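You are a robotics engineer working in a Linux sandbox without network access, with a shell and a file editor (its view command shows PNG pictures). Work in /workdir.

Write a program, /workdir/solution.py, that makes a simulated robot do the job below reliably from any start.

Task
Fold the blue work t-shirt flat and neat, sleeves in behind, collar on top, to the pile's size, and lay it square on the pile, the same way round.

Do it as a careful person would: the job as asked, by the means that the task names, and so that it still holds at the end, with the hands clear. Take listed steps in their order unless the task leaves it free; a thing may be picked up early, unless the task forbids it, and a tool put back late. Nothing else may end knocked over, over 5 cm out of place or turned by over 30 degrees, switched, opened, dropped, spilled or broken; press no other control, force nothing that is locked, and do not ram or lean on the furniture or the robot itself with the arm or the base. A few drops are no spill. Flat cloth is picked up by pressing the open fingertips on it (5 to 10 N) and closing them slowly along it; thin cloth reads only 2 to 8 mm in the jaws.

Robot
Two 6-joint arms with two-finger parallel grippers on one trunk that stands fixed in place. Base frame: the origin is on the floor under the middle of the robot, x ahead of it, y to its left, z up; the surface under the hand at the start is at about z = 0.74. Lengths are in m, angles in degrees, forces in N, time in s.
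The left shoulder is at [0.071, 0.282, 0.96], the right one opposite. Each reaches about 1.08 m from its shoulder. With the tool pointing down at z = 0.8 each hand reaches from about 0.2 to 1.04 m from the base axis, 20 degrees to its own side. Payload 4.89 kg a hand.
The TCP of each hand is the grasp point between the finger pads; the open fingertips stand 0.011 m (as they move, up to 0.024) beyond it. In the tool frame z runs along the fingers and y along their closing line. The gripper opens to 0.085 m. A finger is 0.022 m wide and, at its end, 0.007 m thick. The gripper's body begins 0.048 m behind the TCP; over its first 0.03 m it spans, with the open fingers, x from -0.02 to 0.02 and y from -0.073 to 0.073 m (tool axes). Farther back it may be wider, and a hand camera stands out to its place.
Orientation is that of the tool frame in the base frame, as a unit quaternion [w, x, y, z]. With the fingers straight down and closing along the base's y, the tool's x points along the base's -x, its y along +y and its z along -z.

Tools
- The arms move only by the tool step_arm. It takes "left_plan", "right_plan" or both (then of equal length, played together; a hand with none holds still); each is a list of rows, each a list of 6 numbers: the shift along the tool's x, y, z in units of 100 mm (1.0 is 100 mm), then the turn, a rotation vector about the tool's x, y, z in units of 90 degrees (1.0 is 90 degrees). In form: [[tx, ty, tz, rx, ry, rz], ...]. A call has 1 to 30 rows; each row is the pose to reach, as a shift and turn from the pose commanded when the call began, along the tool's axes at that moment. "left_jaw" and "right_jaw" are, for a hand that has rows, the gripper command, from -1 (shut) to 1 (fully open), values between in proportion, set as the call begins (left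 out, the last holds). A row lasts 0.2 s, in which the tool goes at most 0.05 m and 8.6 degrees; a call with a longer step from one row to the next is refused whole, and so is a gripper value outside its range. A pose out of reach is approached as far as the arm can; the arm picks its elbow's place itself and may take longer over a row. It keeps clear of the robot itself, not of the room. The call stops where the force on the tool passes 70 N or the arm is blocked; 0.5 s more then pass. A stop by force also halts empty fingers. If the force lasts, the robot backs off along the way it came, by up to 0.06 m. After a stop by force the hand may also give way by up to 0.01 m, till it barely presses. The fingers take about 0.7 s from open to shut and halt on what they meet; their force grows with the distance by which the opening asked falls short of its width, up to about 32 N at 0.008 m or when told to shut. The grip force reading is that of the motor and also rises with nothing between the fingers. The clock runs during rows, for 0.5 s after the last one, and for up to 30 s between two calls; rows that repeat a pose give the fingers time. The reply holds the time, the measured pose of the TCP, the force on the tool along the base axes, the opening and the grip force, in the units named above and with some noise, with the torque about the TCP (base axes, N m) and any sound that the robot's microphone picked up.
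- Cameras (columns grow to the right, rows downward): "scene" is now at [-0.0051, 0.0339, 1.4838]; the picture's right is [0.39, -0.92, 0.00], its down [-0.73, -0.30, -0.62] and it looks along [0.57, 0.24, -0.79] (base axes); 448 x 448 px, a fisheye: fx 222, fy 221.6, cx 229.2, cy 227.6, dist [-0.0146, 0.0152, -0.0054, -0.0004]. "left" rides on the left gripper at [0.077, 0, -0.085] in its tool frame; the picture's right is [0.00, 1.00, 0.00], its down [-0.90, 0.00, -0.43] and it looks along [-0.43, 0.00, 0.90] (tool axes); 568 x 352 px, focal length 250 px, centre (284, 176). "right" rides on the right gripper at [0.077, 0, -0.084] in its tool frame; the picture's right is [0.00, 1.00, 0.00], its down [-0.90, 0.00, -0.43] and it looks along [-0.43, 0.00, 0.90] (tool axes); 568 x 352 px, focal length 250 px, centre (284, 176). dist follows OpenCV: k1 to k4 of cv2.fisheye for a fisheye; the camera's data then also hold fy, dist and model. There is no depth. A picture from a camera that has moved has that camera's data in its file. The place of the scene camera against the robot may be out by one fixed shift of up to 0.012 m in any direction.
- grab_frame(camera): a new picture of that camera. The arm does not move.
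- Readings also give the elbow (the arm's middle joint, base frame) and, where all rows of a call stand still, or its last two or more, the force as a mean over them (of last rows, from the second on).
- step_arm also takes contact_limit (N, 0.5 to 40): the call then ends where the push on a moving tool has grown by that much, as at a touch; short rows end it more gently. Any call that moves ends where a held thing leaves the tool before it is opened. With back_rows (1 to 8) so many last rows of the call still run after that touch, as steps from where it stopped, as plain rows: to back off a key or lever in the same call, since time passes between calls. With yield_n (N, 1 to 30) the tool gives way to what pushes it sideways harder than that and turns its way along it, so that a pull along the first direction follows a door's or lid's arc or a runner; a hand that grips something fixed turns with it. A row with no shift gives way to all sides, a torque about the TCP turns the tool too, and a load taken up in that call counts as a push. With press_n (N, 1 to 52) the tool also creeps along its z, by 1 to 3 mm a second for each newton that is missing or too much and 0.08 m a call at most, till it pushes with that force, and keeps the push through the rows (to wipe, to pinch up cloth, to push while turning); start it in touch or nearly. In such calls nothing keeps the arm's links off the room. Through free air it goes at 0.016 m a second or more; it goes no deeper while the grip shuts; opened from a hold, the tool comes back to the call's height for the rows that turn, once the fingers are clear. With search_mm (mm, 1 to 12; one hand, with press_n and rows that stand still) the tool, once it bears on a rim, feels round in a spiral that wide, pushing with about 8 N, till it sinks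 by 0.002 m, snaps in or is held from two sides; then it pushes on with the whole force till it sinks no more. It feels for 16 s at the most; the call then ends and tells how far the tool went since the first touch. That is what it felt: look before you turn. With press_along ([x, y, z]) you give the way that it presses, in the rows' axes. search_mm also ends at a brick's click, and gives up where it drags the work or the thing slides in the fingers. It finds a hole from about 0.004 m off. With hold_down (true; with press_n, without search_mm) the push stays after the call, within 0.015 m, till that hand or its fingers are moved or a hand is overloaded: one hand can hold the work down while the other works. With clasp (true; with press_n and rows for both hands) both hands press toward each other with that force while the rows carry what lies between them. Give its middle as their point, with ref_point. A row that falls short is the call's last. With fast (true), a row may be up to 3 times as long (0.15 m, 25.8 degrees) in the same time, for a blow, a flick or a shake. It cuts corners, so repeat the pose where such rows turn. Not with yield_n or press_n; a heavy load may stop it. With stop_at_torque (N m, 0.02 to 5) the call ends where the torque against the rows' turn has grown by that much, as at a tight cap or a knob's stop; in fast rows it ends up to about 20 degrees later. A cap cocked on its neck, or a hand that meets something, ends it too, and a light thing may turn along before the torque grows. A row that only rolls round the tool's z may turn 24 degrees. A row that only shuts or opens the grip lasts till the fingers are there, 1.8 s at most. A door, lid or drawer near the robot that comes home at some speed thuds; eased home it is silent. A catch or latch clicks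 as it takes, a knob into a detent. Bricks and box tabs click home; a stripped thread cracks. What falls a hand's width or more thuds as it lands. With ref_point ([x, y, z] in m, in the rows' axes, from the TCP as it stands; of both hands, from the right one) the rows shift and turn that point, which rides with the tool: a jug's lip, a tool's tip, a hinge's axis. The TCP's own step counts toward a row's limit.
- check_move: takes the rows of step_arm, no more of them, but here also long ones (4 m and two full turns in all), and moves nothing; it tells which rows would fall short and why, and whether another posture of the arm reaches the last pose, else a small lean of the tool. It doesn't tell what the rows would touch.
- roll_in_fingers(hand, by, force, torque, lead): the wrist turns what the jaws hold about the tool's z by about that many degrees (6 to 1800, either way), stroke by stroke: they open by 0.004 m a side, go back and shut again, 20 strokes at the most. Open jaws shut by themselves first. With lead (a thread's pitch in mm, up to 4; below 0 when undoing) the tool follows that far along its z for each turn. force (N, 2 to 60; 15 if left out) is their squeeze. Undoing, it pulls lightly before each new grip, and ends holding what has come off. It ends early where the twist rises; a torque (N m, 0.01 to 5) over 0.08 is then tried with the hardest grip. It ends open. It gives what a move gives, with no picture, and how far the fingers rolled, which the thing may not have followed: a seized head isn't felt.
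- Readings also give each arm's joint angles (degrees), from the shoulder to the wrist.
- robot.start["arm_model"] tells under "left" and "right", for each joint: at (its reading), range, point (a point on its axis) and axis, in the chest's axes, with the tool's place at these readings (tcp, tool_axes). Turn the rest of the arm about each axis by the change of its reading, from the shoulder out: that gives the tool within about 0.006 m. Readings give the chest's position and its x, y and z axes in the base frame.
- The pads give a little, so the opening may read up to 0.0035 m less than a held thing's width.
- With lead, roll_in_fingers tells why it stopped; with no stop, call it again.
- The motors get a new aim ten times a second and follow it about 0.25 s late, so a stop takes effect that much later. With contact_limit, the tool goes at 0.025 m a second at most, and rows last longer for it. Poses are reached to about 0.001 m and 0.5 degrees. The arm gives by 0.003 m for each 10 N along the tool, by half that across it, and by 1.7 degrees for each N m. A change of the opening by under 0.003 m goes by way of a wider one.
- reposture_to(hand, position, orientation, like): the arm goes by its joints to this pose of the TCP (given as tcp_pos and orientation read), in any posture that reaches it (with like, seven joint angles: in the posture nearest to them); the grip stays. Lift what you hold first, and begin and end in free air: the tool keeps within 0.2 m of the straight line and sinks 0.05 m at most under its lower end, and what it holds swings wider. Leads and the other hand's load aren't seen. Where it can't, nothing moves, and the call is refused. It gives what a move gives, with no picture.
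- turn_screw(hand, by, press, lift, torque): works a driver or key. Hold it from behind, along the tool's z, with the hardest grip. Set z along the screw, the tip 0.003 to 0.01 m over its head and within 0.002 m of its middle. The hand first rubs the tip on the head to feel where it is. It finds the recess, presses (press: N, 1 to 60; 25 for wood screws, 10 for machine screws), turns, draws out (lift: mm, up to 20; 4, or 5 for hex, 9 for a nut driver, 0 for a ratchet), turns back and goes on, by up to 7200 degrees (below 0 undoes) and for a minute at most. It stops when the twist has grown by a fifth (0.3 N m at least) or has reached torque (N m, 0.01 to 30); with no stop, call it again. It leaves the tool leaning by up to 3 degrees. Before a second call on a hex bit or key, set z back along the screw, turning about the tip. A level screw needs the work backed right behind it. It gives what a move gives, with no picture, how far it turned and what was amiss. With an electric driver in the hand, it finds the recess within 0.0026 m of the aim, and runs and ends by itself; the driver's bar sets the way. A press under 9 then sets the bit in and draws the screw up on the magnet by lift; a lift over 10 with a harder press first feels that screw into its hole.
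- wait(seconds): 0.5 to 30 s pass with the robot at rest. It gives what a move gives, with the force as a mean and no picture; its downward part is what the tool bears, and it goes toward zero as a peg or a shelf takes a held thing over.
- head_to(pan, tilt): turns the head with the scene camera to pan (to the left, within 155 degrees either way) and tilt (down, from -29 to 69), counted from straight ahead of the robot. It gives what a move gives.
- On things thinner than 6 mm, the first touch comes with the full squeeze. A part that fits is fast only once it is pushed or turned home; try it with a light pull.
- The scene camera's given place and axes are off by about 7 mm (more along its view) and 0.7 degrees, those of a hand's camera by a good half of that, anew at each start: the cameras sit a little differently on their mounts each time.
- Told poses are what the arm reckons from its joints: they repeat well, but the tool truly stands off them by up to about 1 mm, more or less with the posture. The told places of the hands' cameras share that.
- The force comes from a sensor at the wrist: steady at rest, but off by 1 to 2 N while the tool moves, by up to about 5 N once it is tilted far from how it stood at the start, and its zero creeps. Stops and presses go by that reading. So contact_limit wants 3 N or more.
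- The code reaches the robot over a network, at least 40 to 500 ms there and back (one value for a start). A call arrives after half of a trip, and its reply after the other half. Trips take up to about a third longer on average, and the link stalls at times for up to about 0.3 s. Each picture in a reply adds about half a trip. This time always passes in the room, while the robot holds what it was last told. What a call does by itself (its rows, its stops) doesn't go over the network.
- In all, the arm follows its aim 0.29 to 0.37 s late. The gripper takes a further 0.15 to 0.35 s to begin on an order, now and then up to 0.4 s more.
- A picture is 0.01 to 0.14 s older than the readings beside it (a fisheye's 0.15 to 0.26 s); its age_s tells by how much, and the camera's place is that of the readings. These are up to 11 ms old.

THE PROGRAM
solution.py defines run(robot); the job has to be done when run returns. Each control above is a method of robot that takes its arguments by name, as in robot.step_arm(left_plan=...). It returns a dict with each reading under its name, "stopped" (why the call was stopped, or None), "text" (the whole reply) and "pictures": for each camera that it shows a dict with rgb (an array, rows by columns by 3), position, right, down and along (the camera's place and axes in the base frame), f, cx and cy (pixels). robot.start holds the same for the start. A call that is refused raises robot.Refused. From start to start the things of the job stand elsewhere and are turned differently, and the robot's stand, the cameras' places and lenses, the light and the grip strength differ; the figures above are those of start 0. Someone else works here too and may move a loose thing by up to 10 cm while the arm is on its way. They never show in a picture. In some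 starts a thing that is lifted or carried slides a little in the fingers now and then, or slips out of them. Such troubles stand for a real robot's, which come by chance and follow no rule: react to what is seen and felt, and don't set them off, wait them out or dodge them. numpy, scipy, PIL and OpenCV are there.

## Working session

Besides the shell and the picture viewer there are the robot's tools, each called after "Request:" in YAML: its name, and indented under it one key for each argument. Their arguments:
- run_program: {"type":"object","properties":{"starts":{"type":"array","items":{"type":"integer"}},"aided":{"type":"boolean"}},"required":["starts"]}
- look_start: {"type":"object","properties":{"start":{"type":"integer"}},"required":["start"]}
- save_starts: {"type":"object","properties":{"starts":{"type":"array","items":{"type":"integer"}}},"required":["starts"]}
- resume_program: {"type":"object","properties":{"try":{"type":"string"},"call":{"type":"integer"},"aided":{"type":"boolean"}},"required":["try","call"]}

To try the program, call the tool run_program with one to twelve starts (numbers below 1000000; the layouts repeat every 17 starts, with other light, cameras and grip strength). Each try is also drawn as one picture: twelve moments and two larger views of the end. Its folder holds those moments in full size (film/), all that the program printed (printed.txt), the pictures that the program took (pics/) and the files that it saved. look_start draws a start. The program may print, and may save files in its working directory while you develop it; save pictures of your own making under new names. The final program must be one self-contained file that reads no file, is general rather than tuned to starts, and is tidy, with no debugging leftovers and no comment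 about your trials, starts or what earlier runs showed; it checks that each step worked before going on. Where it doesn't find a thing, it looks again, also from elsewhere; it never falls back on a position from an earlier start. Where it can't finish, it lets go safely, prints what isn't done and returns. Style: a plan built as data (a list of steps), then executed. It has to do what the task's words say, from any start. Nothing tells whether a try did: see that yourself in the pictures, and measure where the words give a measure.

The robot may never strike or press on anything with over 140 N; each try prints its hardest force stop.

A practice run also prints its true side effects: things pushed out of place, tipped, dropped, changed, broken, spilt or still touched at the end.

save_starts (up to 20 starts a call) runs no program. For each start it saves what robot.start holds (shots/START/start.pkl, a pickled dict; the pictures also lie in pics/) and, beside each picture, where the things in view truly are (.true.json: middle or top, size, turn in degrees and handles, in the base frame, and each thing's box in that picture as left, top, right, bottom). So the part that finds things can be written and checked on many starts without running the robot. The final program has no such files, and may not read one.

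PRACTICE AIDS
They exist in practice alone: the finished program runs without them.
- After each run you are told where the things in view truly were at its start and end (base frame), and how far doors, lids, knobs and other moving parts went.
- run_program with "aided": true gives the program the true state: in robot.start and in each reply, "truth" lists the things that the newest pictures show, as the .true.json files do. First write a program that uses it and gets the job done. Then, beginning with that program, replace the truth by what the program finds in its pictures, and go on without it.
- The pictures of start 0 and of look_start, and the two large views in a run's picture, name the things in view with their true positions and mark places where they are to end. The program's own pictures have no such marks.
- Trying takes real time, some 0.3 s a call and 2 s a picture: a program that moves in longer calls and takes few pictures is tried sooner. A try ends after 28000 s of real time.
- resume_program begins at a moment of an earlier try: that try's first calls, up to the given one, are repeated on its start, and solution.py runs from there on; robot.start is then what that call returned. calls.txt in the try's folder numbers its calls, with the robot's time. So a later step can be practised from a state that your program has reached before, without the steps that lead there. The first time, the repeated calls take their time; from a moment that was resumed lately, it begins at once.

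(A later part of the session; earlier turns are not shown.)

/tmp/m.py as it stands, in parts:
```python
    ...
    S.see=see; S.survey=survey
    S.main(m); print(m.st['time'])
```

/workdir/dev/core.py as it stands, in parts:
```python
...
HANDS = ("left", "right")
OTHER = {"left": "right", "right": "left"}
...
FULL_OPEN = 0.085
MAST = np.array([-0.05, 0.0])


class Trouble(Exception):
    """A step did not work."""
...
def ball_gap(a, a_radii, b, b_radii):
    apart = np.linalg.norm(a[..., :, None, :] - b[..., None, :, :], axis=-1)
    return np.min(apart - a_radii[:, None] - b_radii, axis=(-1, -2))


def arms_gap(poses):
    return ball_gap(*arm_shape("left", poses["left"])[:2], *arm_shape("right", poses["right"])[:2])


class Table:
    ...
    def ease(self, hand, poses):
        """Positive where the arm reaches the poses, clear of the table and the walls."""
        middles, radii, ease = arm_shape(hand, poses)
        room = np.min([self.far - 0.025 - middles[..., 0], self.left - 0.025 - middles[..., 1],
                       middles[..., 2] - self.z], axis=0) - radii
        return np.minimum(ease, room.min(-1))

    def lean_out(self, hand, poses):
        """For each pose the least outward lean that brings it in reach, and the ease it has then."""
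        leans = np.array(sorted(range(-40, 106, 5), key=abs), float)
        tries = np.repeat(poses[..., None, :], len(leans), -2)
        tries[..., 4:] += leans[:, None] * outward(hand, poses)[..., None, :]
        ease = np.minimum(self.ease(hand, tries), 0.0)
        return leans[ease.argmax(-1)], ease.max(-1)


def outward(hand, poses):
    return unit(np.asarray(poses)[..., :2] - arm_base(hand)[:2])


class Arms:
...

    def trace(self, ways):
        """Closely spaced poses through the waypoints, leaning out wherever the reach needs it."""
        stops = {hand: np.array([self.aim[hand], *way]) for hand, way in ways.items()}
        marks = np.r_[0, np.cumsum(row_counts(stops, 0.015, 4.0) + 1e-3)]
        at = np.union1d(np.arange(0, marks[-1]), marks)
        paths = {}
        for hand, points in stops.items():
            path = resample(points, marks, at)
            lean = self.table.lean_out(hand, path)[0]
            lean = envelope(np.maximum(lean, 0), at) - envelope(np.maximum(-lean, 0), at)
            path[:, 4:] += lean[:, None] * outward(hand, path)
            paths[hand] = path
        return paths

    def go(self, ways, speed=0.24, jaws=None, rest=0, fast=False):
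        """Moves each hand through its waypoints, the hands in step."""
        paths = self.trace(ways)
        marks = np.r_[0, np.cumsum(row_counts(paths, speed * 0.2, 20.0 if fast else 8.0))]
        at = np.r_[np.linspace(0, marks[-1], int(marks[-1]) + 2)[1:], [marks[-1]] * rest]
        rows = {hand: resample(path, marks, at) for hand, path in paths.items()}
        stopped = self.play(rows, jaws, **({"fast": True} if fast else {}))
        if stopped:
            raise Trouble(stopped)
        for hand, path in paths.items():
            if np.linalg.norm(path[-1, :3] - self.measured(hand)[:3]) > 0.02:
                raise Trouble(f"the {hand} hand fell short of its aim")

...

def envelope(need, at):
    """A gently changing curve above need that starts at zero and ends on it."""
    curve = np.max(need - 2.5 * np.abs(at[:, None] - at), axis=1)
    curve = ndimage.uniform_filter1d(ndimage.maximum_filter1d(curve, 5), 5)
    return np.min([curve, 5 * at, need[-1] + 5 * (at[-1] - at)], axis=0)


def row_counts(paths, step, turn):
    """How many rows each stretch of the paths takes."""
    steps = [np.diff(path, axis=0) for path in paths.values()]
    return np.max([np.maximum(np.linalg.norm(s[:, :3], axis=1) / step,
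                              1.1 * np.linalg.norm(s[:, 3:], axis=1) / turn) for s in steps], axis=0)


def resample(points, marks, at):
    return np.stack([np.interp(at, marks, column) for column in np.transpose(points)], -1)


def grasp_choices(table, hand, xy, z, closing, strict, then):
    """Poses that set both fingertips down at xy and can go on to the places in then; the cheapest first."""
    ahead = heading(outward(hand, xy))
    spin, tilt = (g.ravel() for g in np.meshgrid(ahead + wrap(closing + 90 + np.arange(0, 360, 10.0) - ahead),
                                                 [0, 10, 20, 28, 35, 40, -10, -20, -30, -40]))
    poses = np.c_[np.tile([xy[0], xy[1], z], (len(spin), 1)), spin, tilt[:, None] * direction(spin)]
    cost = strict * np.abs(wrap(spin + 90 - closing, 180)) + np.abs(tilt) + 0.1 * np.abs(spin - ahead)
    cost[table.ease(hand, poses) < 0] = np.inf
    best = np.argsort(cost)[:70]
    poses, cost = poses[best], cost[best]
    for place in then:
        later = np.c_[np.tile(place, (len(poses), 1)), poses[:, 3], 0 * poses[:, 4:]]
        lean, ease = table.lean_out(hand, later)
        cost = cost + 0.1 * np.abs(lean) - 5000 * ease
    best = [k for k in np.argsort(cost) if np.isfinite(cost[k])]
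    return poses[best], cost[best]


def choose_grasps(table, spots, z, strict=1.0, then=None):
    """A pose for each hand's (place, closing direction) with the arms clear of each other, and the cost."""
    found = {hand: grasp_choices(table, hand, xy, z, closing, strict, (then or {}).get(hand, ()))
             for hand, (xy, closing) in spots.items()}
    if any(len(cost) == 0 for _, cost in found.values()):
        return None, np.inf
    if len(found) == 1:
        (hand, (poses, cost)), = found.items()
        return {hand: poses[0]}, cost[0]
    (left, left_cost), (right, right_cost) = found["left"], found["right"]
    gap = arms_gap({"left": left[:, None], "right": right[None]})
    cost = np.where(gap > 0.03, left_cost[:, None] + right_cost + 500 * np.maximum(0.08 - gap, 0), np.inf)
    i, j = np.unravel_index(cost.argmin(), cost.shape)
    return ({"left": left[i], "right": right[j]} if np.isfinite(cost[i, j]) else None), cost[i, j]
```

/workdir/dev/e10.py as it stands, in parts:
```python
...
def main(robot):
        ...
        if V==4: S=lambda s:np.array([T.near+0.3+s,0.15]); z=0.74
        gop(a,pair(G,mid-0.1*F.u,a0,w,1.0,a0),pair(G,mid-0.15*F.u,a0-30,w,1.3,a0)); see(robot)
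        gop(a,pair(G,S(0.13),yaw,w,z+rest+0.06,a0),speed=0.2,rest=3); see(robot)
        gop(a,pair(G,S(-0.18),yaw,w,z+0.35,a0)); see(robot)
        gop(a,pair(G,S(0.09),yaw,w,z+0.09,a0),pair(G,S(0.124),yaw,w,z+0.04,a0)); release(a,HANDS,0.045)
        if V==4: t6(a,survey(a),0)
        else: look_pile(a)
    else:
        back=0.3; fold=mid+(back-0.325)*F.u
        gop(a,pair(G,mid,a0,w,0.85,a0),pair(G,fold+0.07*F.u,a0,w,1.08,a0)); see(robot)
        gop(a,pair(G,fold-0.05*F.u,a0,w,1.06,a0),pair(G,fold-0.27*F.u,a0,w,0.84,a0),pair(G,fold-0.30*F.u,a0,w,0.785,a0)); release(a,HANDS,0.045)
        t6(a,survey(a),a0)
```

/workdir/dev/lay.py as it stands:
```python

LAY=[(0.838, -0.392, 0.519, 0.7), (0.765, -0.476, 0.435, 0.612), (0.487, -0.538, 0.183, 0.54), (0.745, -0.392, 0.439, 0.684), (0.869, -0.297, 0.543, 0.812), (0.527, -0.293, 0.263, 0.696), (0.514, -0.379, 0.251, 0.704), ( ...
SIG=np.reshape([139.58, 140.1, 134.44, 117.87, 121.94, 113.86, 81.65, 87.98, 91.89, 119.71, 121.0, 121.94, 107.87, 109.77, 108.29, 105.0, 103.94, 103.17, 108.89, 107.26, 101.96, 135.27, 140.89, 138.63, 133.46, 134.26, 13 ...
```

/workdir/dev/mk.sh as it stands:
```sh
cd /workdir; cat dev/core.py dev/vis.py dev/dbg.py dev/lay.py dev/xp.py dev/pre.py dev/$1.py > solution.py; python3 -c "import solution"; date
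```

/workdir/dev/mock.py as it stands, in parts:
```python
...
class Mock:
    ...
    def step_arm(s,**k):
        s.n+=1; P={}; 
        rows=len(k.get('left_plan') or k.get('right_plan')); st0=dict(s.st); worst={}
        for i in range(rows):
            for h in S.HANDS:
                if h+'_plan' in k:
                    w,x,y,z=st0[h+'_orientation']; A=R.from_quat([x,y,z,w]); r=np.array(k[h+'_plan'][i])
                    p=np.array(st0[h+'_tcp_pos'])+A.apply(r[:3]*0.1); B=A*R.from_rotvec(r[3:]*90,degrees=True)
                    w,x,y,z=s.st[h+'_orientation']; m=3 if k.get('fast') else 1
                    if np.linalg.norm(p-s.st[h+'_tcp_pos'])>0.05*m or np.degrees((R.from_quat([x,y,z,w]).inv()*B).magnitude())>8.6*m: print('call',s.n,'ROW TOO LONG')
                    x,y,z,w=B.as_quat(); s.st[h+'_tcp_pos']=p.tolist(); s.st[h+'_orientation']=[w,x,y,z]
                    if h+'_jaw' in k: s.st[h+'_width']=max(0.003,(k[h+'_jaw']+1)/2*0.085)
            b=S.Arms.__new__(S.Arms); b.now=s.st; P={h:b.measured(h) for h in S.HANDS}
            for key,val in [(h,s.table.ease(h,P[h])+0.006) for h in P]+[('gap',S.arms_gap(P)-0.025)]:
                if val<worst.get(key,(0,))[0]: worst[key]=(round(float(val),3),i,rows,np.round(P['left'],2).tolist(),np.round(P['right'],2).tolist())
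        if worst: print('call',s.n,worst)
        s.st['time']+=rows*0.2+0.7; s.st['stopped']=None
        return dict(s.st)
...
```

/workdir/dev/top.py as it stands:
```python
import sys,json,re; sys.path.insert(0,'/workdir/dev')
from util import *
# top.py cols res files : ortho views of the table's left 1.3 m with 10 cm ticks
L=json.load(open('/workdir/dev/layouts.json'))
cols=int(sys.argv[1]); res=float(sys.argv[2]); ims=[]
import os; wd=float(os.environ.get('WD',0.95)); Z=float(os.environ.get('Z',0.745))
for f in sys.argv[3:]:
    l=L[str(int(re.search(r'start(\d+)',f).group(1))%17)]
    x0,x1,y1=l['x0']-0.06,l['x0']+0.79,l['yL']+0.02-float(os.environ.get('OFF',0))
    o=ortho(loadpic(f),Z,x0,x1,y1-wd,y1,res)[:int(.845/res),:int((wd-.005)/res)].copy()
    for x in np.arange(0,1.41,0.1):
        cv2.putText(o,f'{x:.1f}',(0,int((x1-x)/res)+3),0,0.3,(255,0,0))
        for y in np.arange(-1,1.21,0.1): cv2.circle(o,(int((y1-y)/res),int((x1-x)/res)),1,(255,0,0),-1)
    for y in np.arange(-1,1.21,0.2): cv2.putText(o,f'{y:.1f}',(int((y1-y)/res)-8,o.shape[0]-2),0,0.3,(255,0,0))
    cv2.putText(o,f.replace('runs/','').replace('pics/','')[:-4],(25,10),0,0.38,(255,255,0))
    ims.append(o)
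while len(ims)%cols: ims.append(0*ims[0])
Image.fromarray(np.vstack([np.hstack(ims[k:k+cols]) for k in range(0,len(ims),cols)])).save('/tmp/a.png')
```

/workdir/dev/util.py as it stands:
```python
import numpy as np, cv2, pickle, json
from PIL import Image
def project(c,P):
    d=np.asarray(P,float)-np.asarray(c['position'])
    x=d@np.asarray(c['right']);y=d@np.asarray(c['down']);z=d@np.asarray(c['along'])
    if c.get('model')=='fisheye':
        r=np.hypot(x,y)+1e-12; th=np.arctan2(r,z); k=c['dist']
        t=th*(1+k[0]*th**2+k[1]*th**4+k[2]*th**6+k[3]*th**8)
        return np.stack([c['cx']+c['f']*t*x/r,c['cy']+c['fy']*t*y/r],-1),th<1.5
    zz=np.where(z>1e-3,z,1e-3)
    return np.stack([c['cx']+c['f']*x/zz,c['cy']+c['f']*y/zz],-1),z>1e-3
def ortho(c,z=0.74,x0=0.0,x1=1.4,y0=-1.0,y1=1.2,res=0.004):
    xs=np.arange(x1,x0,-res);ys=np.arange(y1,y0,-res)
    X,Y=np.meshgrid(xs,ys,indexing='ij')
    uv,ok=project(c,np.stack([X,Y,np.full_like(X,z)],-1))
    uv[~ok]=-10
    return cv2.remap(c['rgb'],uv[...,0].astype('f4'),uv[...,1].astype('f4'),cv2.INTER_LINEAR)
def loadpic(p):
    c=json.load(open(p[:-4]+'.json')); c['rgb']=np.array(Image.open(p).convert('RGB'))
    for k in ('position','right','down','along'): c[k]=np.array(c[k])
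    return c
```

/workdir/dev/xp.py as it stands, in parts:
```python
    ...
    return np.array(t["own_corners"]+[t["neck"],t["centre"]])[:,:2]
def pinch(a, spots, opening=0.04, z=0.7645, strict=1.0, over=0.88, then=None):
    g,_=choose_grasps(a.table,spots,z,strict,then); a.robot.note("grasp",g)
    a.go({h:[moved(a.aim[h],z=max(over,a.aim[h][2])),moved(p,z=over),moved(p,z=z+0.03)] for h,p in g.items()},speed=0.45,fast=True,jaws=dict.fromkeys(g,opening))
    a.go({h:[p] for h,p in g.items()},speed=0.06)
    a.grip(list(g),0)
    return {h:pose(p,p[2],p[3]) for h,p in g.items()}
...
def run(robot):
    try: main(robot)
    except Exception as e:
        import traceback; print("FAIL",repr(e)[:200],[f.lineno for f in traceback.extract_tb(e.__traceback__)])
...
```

View /tmp/a.png

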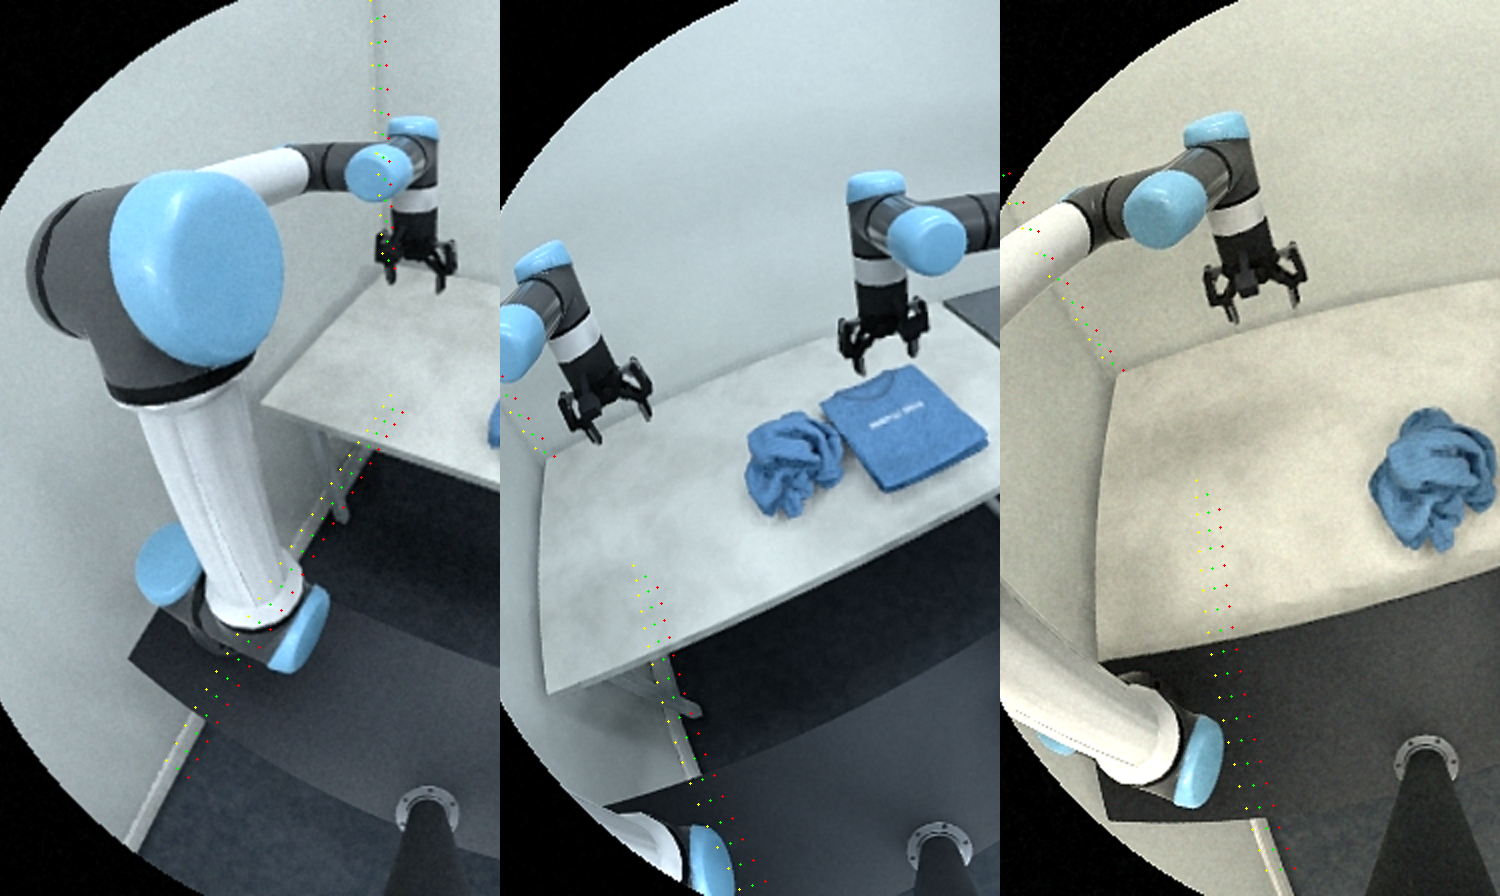

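```bash
cd /workdir; python3 - <<'E'
import re
s=open('dev/core.py').read()
s=s.replace("self.far - 0.025 - middles[..., 0], self.left - 0.025 - middles[..., 1]","self.far + 0.015 - middles[..., 0], self.left + 0.015 - middles[..., 1]")
a=s.index("    def lean_out"); b=s.index("def outward")
s=s[:a]+'''    def strain(self, hand, poses, other, slack=0.0):
        """By how much the poses are out of reach or too near the room or the other arm."""
        gap = arms_gap({hand: poses, OTHER[hand]: other})
        return np.maximum(slack / 4 - self.ease(hand, poses), 0) + np.maximum(0.03 + slack - gap, 0)

    def leaned(self, hand, path, other):
        """The path with as little and as even a lean added as keeps it free of strain."""
        out = outward(hand, path)
        frames = np.stack([out, out[:, ::-1] * [-1, 1]], 1)
        tries = np.repeat(path[:, None], len(LEANS), 1)
        tries[..., 4:] += LEANS @ frames
        costs = self.strain(hand, tries, other[:, None], 0.02)
        costs = 2e3 * costs + 1e6 * costs ** 2 + np.linalg.norm(LEANS, axis=1) / 10
        costs[-1] *= 8
        change = np.sum((LEANS[:, None] - LEANS) ** 2, -1) / 30
        total, links = np.where(np.any(LEANS, 1), np.inf, 0), []
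        for cost in costs[1:]:
            links.append((total + change).argmin(1))
            total = (total + change).min(1) + cost
        picks = [total.argmin()]
        for link in links[::-1]:
            picks.insert(0, link[picks[0]])
        best = tries[np.arange(len(path)), picks]
        allowed = self.strain(hand, best, other, 0.01)
        for _ in range(6):
            trial = best.copy()
            trial[1:-1] = (path + ndimage.uniform_filter1d(best - path, 3, axis=0))[1:-1]
            fine = self.strain(hand, trial, other, 0.01) <= allowed
            best[fine] = trial[fine]
        return best

    def trace(self, stops, moving):
        """Closely spaced poses through each hand's stops, leaned where needed, and the worst strain left."""
        marks = np.r_[0, np.cumsum(np.floor(row_counts(stops, 0.03, 10.0)) + 1)]
        paths = {hand: resample(stops[hand], marks, np.arange(marks[-1] + 1)) for hand in HANDS}
        for hand in [*moving] * len(moving):
            if self.strain(hand, paths[hand], paths[OTHER[hand]])[1:].any():
                paths[hand] = self.leaned(hand, paths[hand], paths[OTHER[hand]])
        strain = np.max([self.strain(hand, paths[hand], paths[OTHER[hand]]) for hand in moving], axis=0)
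        return {hand: paths[hand] for hand in moving}, strain.max() - strain[0]


'''+s[b:]
a=s.index("    def trace(self, ways)"); b=s.index("        marks = np.r_[0, np.cumsum(row_counts(paths, speed")
s=s[:a]+'''    def trace(self, ways):
        count = len(next(iter(ways.values())))
        stops = {hand: np.array([self.aim[hand], *ways.get(hand, [self.aim[hand]] * count)]) for hand in HANDS}
        return self.table.trace(stops, sorted(ways, reverse=True))

    def go(self, ways, speed=0.24, jaws=None, rest=0, fast=False):
        """Moves each hand through its waypoints, the hands in step."""
        paths, strain = self.trace(ways)
        if strain > 0.008:
            raise Trouble("the arms find no free way")
'''+s[b:]
a=s.index("def envelope"); b=s.index("def row_counts")
s=s[:a]+s[b:]
a=s.index("    best = np.argsort(cost)[:70]"); b=s.index("    best = [k for k")
s=s[:a]+s[b:]
s=s.replace("best = [k for k in np.argsort(cost) if","best = [k for k in np.argsort(cost)[:70] if")
s=s.replace("closing, strict, then):","closing, strict):").replace(" and can go on to the places in then","").replace(", then=None","").replace(", strict, (then or {}).get(hand, ()))",", strict)")
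s=s.replace("cost[table.ease(hand, poses) < 0] = np.inf","cost[(table.ease(hand, poses) < 0) | (np.abs(spin - ahead) > 125)] = np.inf")
s=s.replace("MAST = np.array([-0.05, 0.0])\n","MAST = np.array([-0.05, 0.0])\nLEANS = np.array([(out, across) for out in range(-40, 111, 10) for across in range(-40, 41, 10)], float)\n")
s=s.replace("apart = np.linalg.norm(a[..., :, None, :] - b[..., None, :, :], axis=-1)","apart = np.sqrt(np.abs(np.sum(a * a, -1)[..., None] + np.sum(b * b, -1)[..., None, :] - 2 * a @ b.swapaxes(-1, -2)))")
open('dev/core.py','w').write(s)
s=open('dev/xp.py').read().replace("z,strict,then)","z,strict)"); open('dev/xp.py','w').write(s)
s=open('dev/mock.py').read().replace("(round(float(val),3),i,rows,np.round(P['left'],2).tolist(),np.round(P['right'],2).tolist())","(round(float(val),3),i,rows)"); open('dev/mock.py','w').write(s)
s=open('/tmp/m.py').read().replace("S.main(m); print(m.st['time'])","import time;t=time.time();S.run(m); print('calls',m.n,round(m.st['time']),'cpu',round(time.time()-t,1))"); open('/tmp/m.py','w').write(s)
E
sh dev/mk.sh e10; python3 /tmp/m.py
```

```text
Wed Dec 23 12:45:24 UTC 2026
V 0
calls 59 107 cpu 1.1
V 1
calls 59 107 cpu 1.1
V 2
calls 59 105 cpu 1.0
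V 3
calls 64 120 cpu 1.0
V 4
calls 70 129 cpu 1.5
V 5
FAIL Trouble('the arms find no free way') [407, 640, 548, 218]
calls 46 85 cpu 1.1
V 6
calls 61 111 cpu 1.4
V 7
FAIL Trouble('the arms find no free way') [407, 640, 548, 218]
calls 42 81 cpu 1.0
```

```bash
cd /workdir; sed -i 's/back=0.3;/back=0.38;/' dev/e10.py; sh dev/mk.sh e10; python3 /tmp/m.py | tr '\n' ' '; cp /tmp/m.py dev/m10.py
```

```text
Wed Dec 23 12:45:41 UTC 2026
V 0 calls 59 107 cpu 1.1 V 1 calls 59 107 cpu 1.1 V 2 calls 59 105 cpu 1.1 V 3 calls 64 120 cpu 1.0 V 4 calls 70 129 cpu 1.4 V 5 calls 60 111 cpu 1.2 V 6 calls 61 111 cpu 1.4 V 7 calls 56 107 cpu 1.2 
```

Request:
run_program:
  starts: [11,28,45,62,79,96,113,130]
  aided: true

```text
start 11: the program ran to its end; ended at 56 s after 25 calls; force stops 0; side effects: work tee is still touched; picture: runs/013_start11/film.png
truly, at the start (base frame, m): blue work t-shirt middle [0.564, 0.065, 0.781], its own corners (two of the hem, then the upper outer ends) [[0.436, 0.127, 0.742], [0.567, 0.083, 0.741], [0.469, 0.001, 0.743], [0.506, 0.153, 0.741]], the middle of its top edge [0.701, 0.038, 0.749], 13% lying open; folded work t-shirt middle [0.608, -0.291, 0.769], turned -89.0 degrees; folded work t-shirt middle [0.614, -0.299, 0.749], turned -92.0 degrees
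truly, at the end (base frame, m): blue work t-shirt middle [0.806, 0.413, 0.79], its own corners (two of the hem, then the upper outer ends) [[0.953, 0.018, 0.765], [0.771, 0.397, 0.772], [0.703, 0.656, 0.937], [0.667, 0.443, 0.755]], the middle of its top edge [0.731, 0.646, 0.811], 24% lying open; folded work t-shirt middle [0.608, -0.291, 0.769], turned -89.0 degrees; folded work t-shirt middle [0.614, -0.299, 0.749], turned -92.0 degrees
FAIL AttributeError("'NoneType' object has no attribute 'items'") [407, 583, 393]

start 28: the program ran to its end; ended at 171 s after 75 calls; force stops 0; side effects: none; picture: runs/013_start28/film.png
truly, at the start (base frame, m): blue work t-shirt middle [0.564, 0.065, 0.781], its own corners (two of the hem, then the upper outer ends) [[0.436, 0.127, 0.742], [0.567, 0.083, 0.741], [0.469, 0.001, 0.743], [0.506, 0.153, 0.741]], the middle of its top edge [0.701, 0.038, 0.749], 13% lying open; folded work t-shirt middle [0.608, -0.291, 0.769], turned -89.0 degrees; folded work t-shirt middle [0.614, -0.299, 0.749], turned -92.0 degrees
truly, at the end (base frame, m): blue work t-shirt middle [0.622, -0.333, 0.782], its own corners (two of the hem, then the upper outer ends) [[0.569, -0.132, 0.749], [0.622, -0.433, 0.777], [0.753, -0.446, 0.744], [0.774, -0.152, 0.744]], the middle of its top edge [0.83, -0.442, 0.746], 41% lying open; folded work t-shirt middle [0.608, -0.291, 0.769], turned -89.0 degrees; folded work t-shirt middle [0.614, -0.299, 0.749], turned -92.0 degrees

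start 45: the program ran to its end; ended at 146 s after 65 calls; force stops 0; side effects: work tee is still touched; picture: runs/013_start45/film.png
truly, at the start (base frame, m): blue work t-shirt middle [0.564, 0.065, 0.781], its own corners (two of the hem, then the upper outer ends) [[0.436, 0.127, 0.742], [0.567, 0.083, 0.741], [0.469, 0.001, 0.743], [0.506, 0.153, 0.741]], the middle of its top edge [0.701, 0.038, 0.749], 13% lying open; folded work t-shirt middle [0.608, -0.291, 0.769], turned -89.0 degrees; folded work t-shirt middle [0.614, -0.299, 0.749], turned -92.0 degrees
truly, at the end (base frame, m): blue work t-shirt middle [0.684, 0.185, 0.754], its own corners (two of the hem, then the upper outer ends) [[0.699, -0.132, 0.742], [0.773, 0.0, 0.741], [0.669, 0.331, 0.741], [0.62, 0.388, 0.741]], the middle of its top edge [0.679, 0.443, 0.747], 41% lying open; folded work t-shirt middle [0.608, -0.291, 0.769], turned -89.0 degrees; folded work t-shirt middle [0.614, -0.299, 0.749], turned -92.0 degrees
FAIL Trouble('stopped in row 3 (right hand): the held thing left the tool; the commanded pose is now the measured one') [407, 609, 548, 224]

start 62: the program ran to its end; ended at 178 s after 84 calls; force stops 0; side effects: none; picture: runs/013_start62/film.png
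truly, at the start (base frame, m): blue work t-shirt middle [0.564, 0.065, 0.781], its own corners (two of the hem, then the upper outer ends) [[0.436, 0.127, 0.742], [0.567, 0.083, 0.741], [0.469, 0.001, 0.743], [0.506, 0.153, 0.741]], the middle of its top edge [0.701, 0.038, 0.749], 13% lying open; folded work t-shirt middle [0.608, -0.291, 0.769], turned -89.0 degrees; folded work t-shirt middle [0.614, -0.299, 0.749], turned -92.0 degrees
truly, at the end (base frame, m): blue work t-shirt middle [0.536, -0.262, 0.787], its own corners (two of the hem, then the upper outer ends) [[0.389, -0.087, 0.742], [0.601, -0.197, 0.781], [0.587, -0.448, 0.751], [0.606, -0.132, 0.758]], the middle of its top edge [0.566, -0.354, 0.784], 31% lying open; folded work t-shirt middle [0.608, -0.291, 0.769], turned -89.0 degrees; folded work t-shirt middle [0.614, -0.299, 0.749], turned -92.0 degrees

start 79: the program ran to its end; ended at 92 s after 40 calls; force stops 0; side effects: none; picture: runs/013_start79/film.png
truly, at the start (base frame, m): blue work t-shirt middle [0.564, 0.065, 0.781], its own corners (two of the hem, then the upper outer ends) [[0.436, 0.127, 0.742], [0.567, 0.083, 0.741], [0.469, 0.001, 0.743], [0.506, 0.153, 0.741]], the middle of its top edge [0.701, 0.038, 0.749], 13% lying open; folded work t-shirt middle [0.608, -0.291, 0.769], turned -89.0 degrees; folded work t-shirt middle [0.614, -0.299, 0.749], turned -92.0 degrees
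truly, at the end (base frame, m): blue work t-shirt middle [0.753, 0.322, 0.748], its own corners (two of the hem, then the upper outer ends) [[0.549, 0.574, 0.782], [0.984, 0.592, 0.76], [1.062, 0.111, 0.746], [0.398, 0.176, 0.742]], the middle of its top edge [0.752, 0.247, 0.746], 68% lying open; folded work t-shirt middle [0.608, -0.291, 0.769], turned -89.0 degrees; folded work t-shirt middle [0.614, -0.299, 0.749], turned -92.0 degrees
FAIL Trouble('the arms find no free way') [407, 625, 487, 483, 218]

start 96: the program ran to its end; ended at 118 s after 54 calls; force stops 0; side effects: work tee is still touched; picture: runs/013_start96/film.png
truly, at the start (base frame, m): blue work t-shirt middle [0.564, 0.065, 0.781], its own corners (two of the hem, then the upper outer ends) [[0.436, 0.127, 0.742], [0.567, 0.083, 0.741], [0.469, 0.001, 0.743], [0.506, 0.153, 0.741]], the middle of its top edge [0.701, 0.038, 0.749], 13% lying open; folded work t-shirt middle [0.608, -0.291, 0.769], turned -89.0 degrees; folded work t-shirt middle [0.614, -0.299, 0.749], turned -92.0 degrees
truly, at the end (base frame, m): blue work t-shirt middle [0.695, 0.103, 0.938], its own corners (two of the hem, then the upper outer ends) [[0.648, 0.288, 0.75], [0.751, 0.297, 0.748], [0.631, -0.027, 1.038], [0.688, -0.029, 1.032]], the middle of its top edge [0.724, 0.065, 0.976], 22% lying open
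FAIL Trouble('the arms find no free way') [407, 640, 548, 218]

start 113: the program ran to its end; ended at 101 s after 46 calls; force stops 0; side effects: none; picture: runs/013_start113/film.png
truly, at the start (base frame, m): blue work t-shirt middle [0.564, 0.065, 0.781], its own corners (two of the hem, then the upper outer ends) [[0.436, 0.127, 0.742], [0.567, 0.083, 0.741], [0.469, 0.001, 0.743], [0.506, 0.153, 0.741]], the middle of its top edge [0.701, 0.038, 0.749], 13% lying open; folded work t-shirt middle [0.608, -0.291, 0.769], turned -89.0 degrees; folded work t-shirt middle [0.614, -0.299, 0.749], turned -92.0 degrees
truly, at the end (base frame, m): blue work t-shirt middle [0.764, 0.311, 0.75], its own corners (two of the hem, then the upper outer ends) [[0.658, 0.654, 0.755], [0.989, 0.572, 0.767], [1.045, 0.178, 0.768], [0.688, 0.13, 0.765]], the middle of its top edge [0.723, 0.236, 0.75], 55% lying open; folded work t-shirt middle [0.606, -0.293, 0.769], turned -89.0 degrees; folded work t-shirt middle [0.612, -0.301, 0.749], turned -92.0 degrees
FAIL Trouble('the arms find no free way') [407, 625, 487, 483, 218]

start 130: the program ran to its end; ended at 147 s after 49 calls; force stops 0; side effects: tee pile is still touched; work tee is still touched; picture: runs/013_start130/film.png
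truly, at the start (base frame, m): blue work t-shirt middle [0.564, 0.065, 0.781], its own corners (two of the hem, then the upper outer ends) [[0.436, 0.127, 0.742], [0.567, 0.083, 0.741], [0.469, 0.001, 0.743], [0.506, 0.153, 0.741]], the middle of its top edge [0.701, 0.038, 0.749], 13% lying open; folded work t-shirt middle [0.608, -0.291, 0.769], turned -89.0 degrees; folded work t-shirt middle [0.614, -0.299, 0.749], turned -92.0 degrees
truly, at the end (base frame, m): blue work t-shirt middle [0.755, 0.189, 0.877], its own corners (two of the hem, then the upper outer ends) [[0.686, 0.438, 0.747], [0.851, 0.412, 0.751], [0.682, 0.064, 0.978], [0.705, 0.09, 0.984]], the middle of its top edge [0.796, 0.124, 0.918], 24% lying open; folded work t-shirt middle [0.615, -0.288, 0.768], turned -89.0 degrees
FAIL Trouble('stopped in row 19 (right hand): the arm was blocked (forearm on something outside); the commanded pose is now the measured one') [407, 639, 548, 224]
```

```bash
cd /workdir; for n in 28 45 62 79 96 113 130; do ls runs/013_start$n/pics | grep -E 'left.png|right.png' | tr '\n' ' '; echo; done; rm -f /tmp/a.png; python3 dev/top.py 4 0.0026 $(for n in 28 45 62; do ls runs/013_start$n/pics/*_left.png | tail -n +3 | head -4; done)
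```

```text
000_left.png 000_right.png 013_left.png 025_left.png 053_left.png 067_left.png 079_left.png 093_right.png 
000_left.png 000_right.png 012_left.png 024_left.png 050_left.png 063_left.png 076_left.png 
000_left.png 000_right.png 012_left.png 024_left.png 047_left.png 060_left.png 073_left.png 087_left.png 102_right.png 
000_left.png 000_right.png 011_right.png 050_left.png 
000_left.png 000_right.png 011_right.png 049_left.png 061_left.png 
000_left.png 000_right.png 011_right.png 046_left.png 058_left.png 
000_left.png 000_right.png 011_right.png 049_left.png 061_left.png 
```

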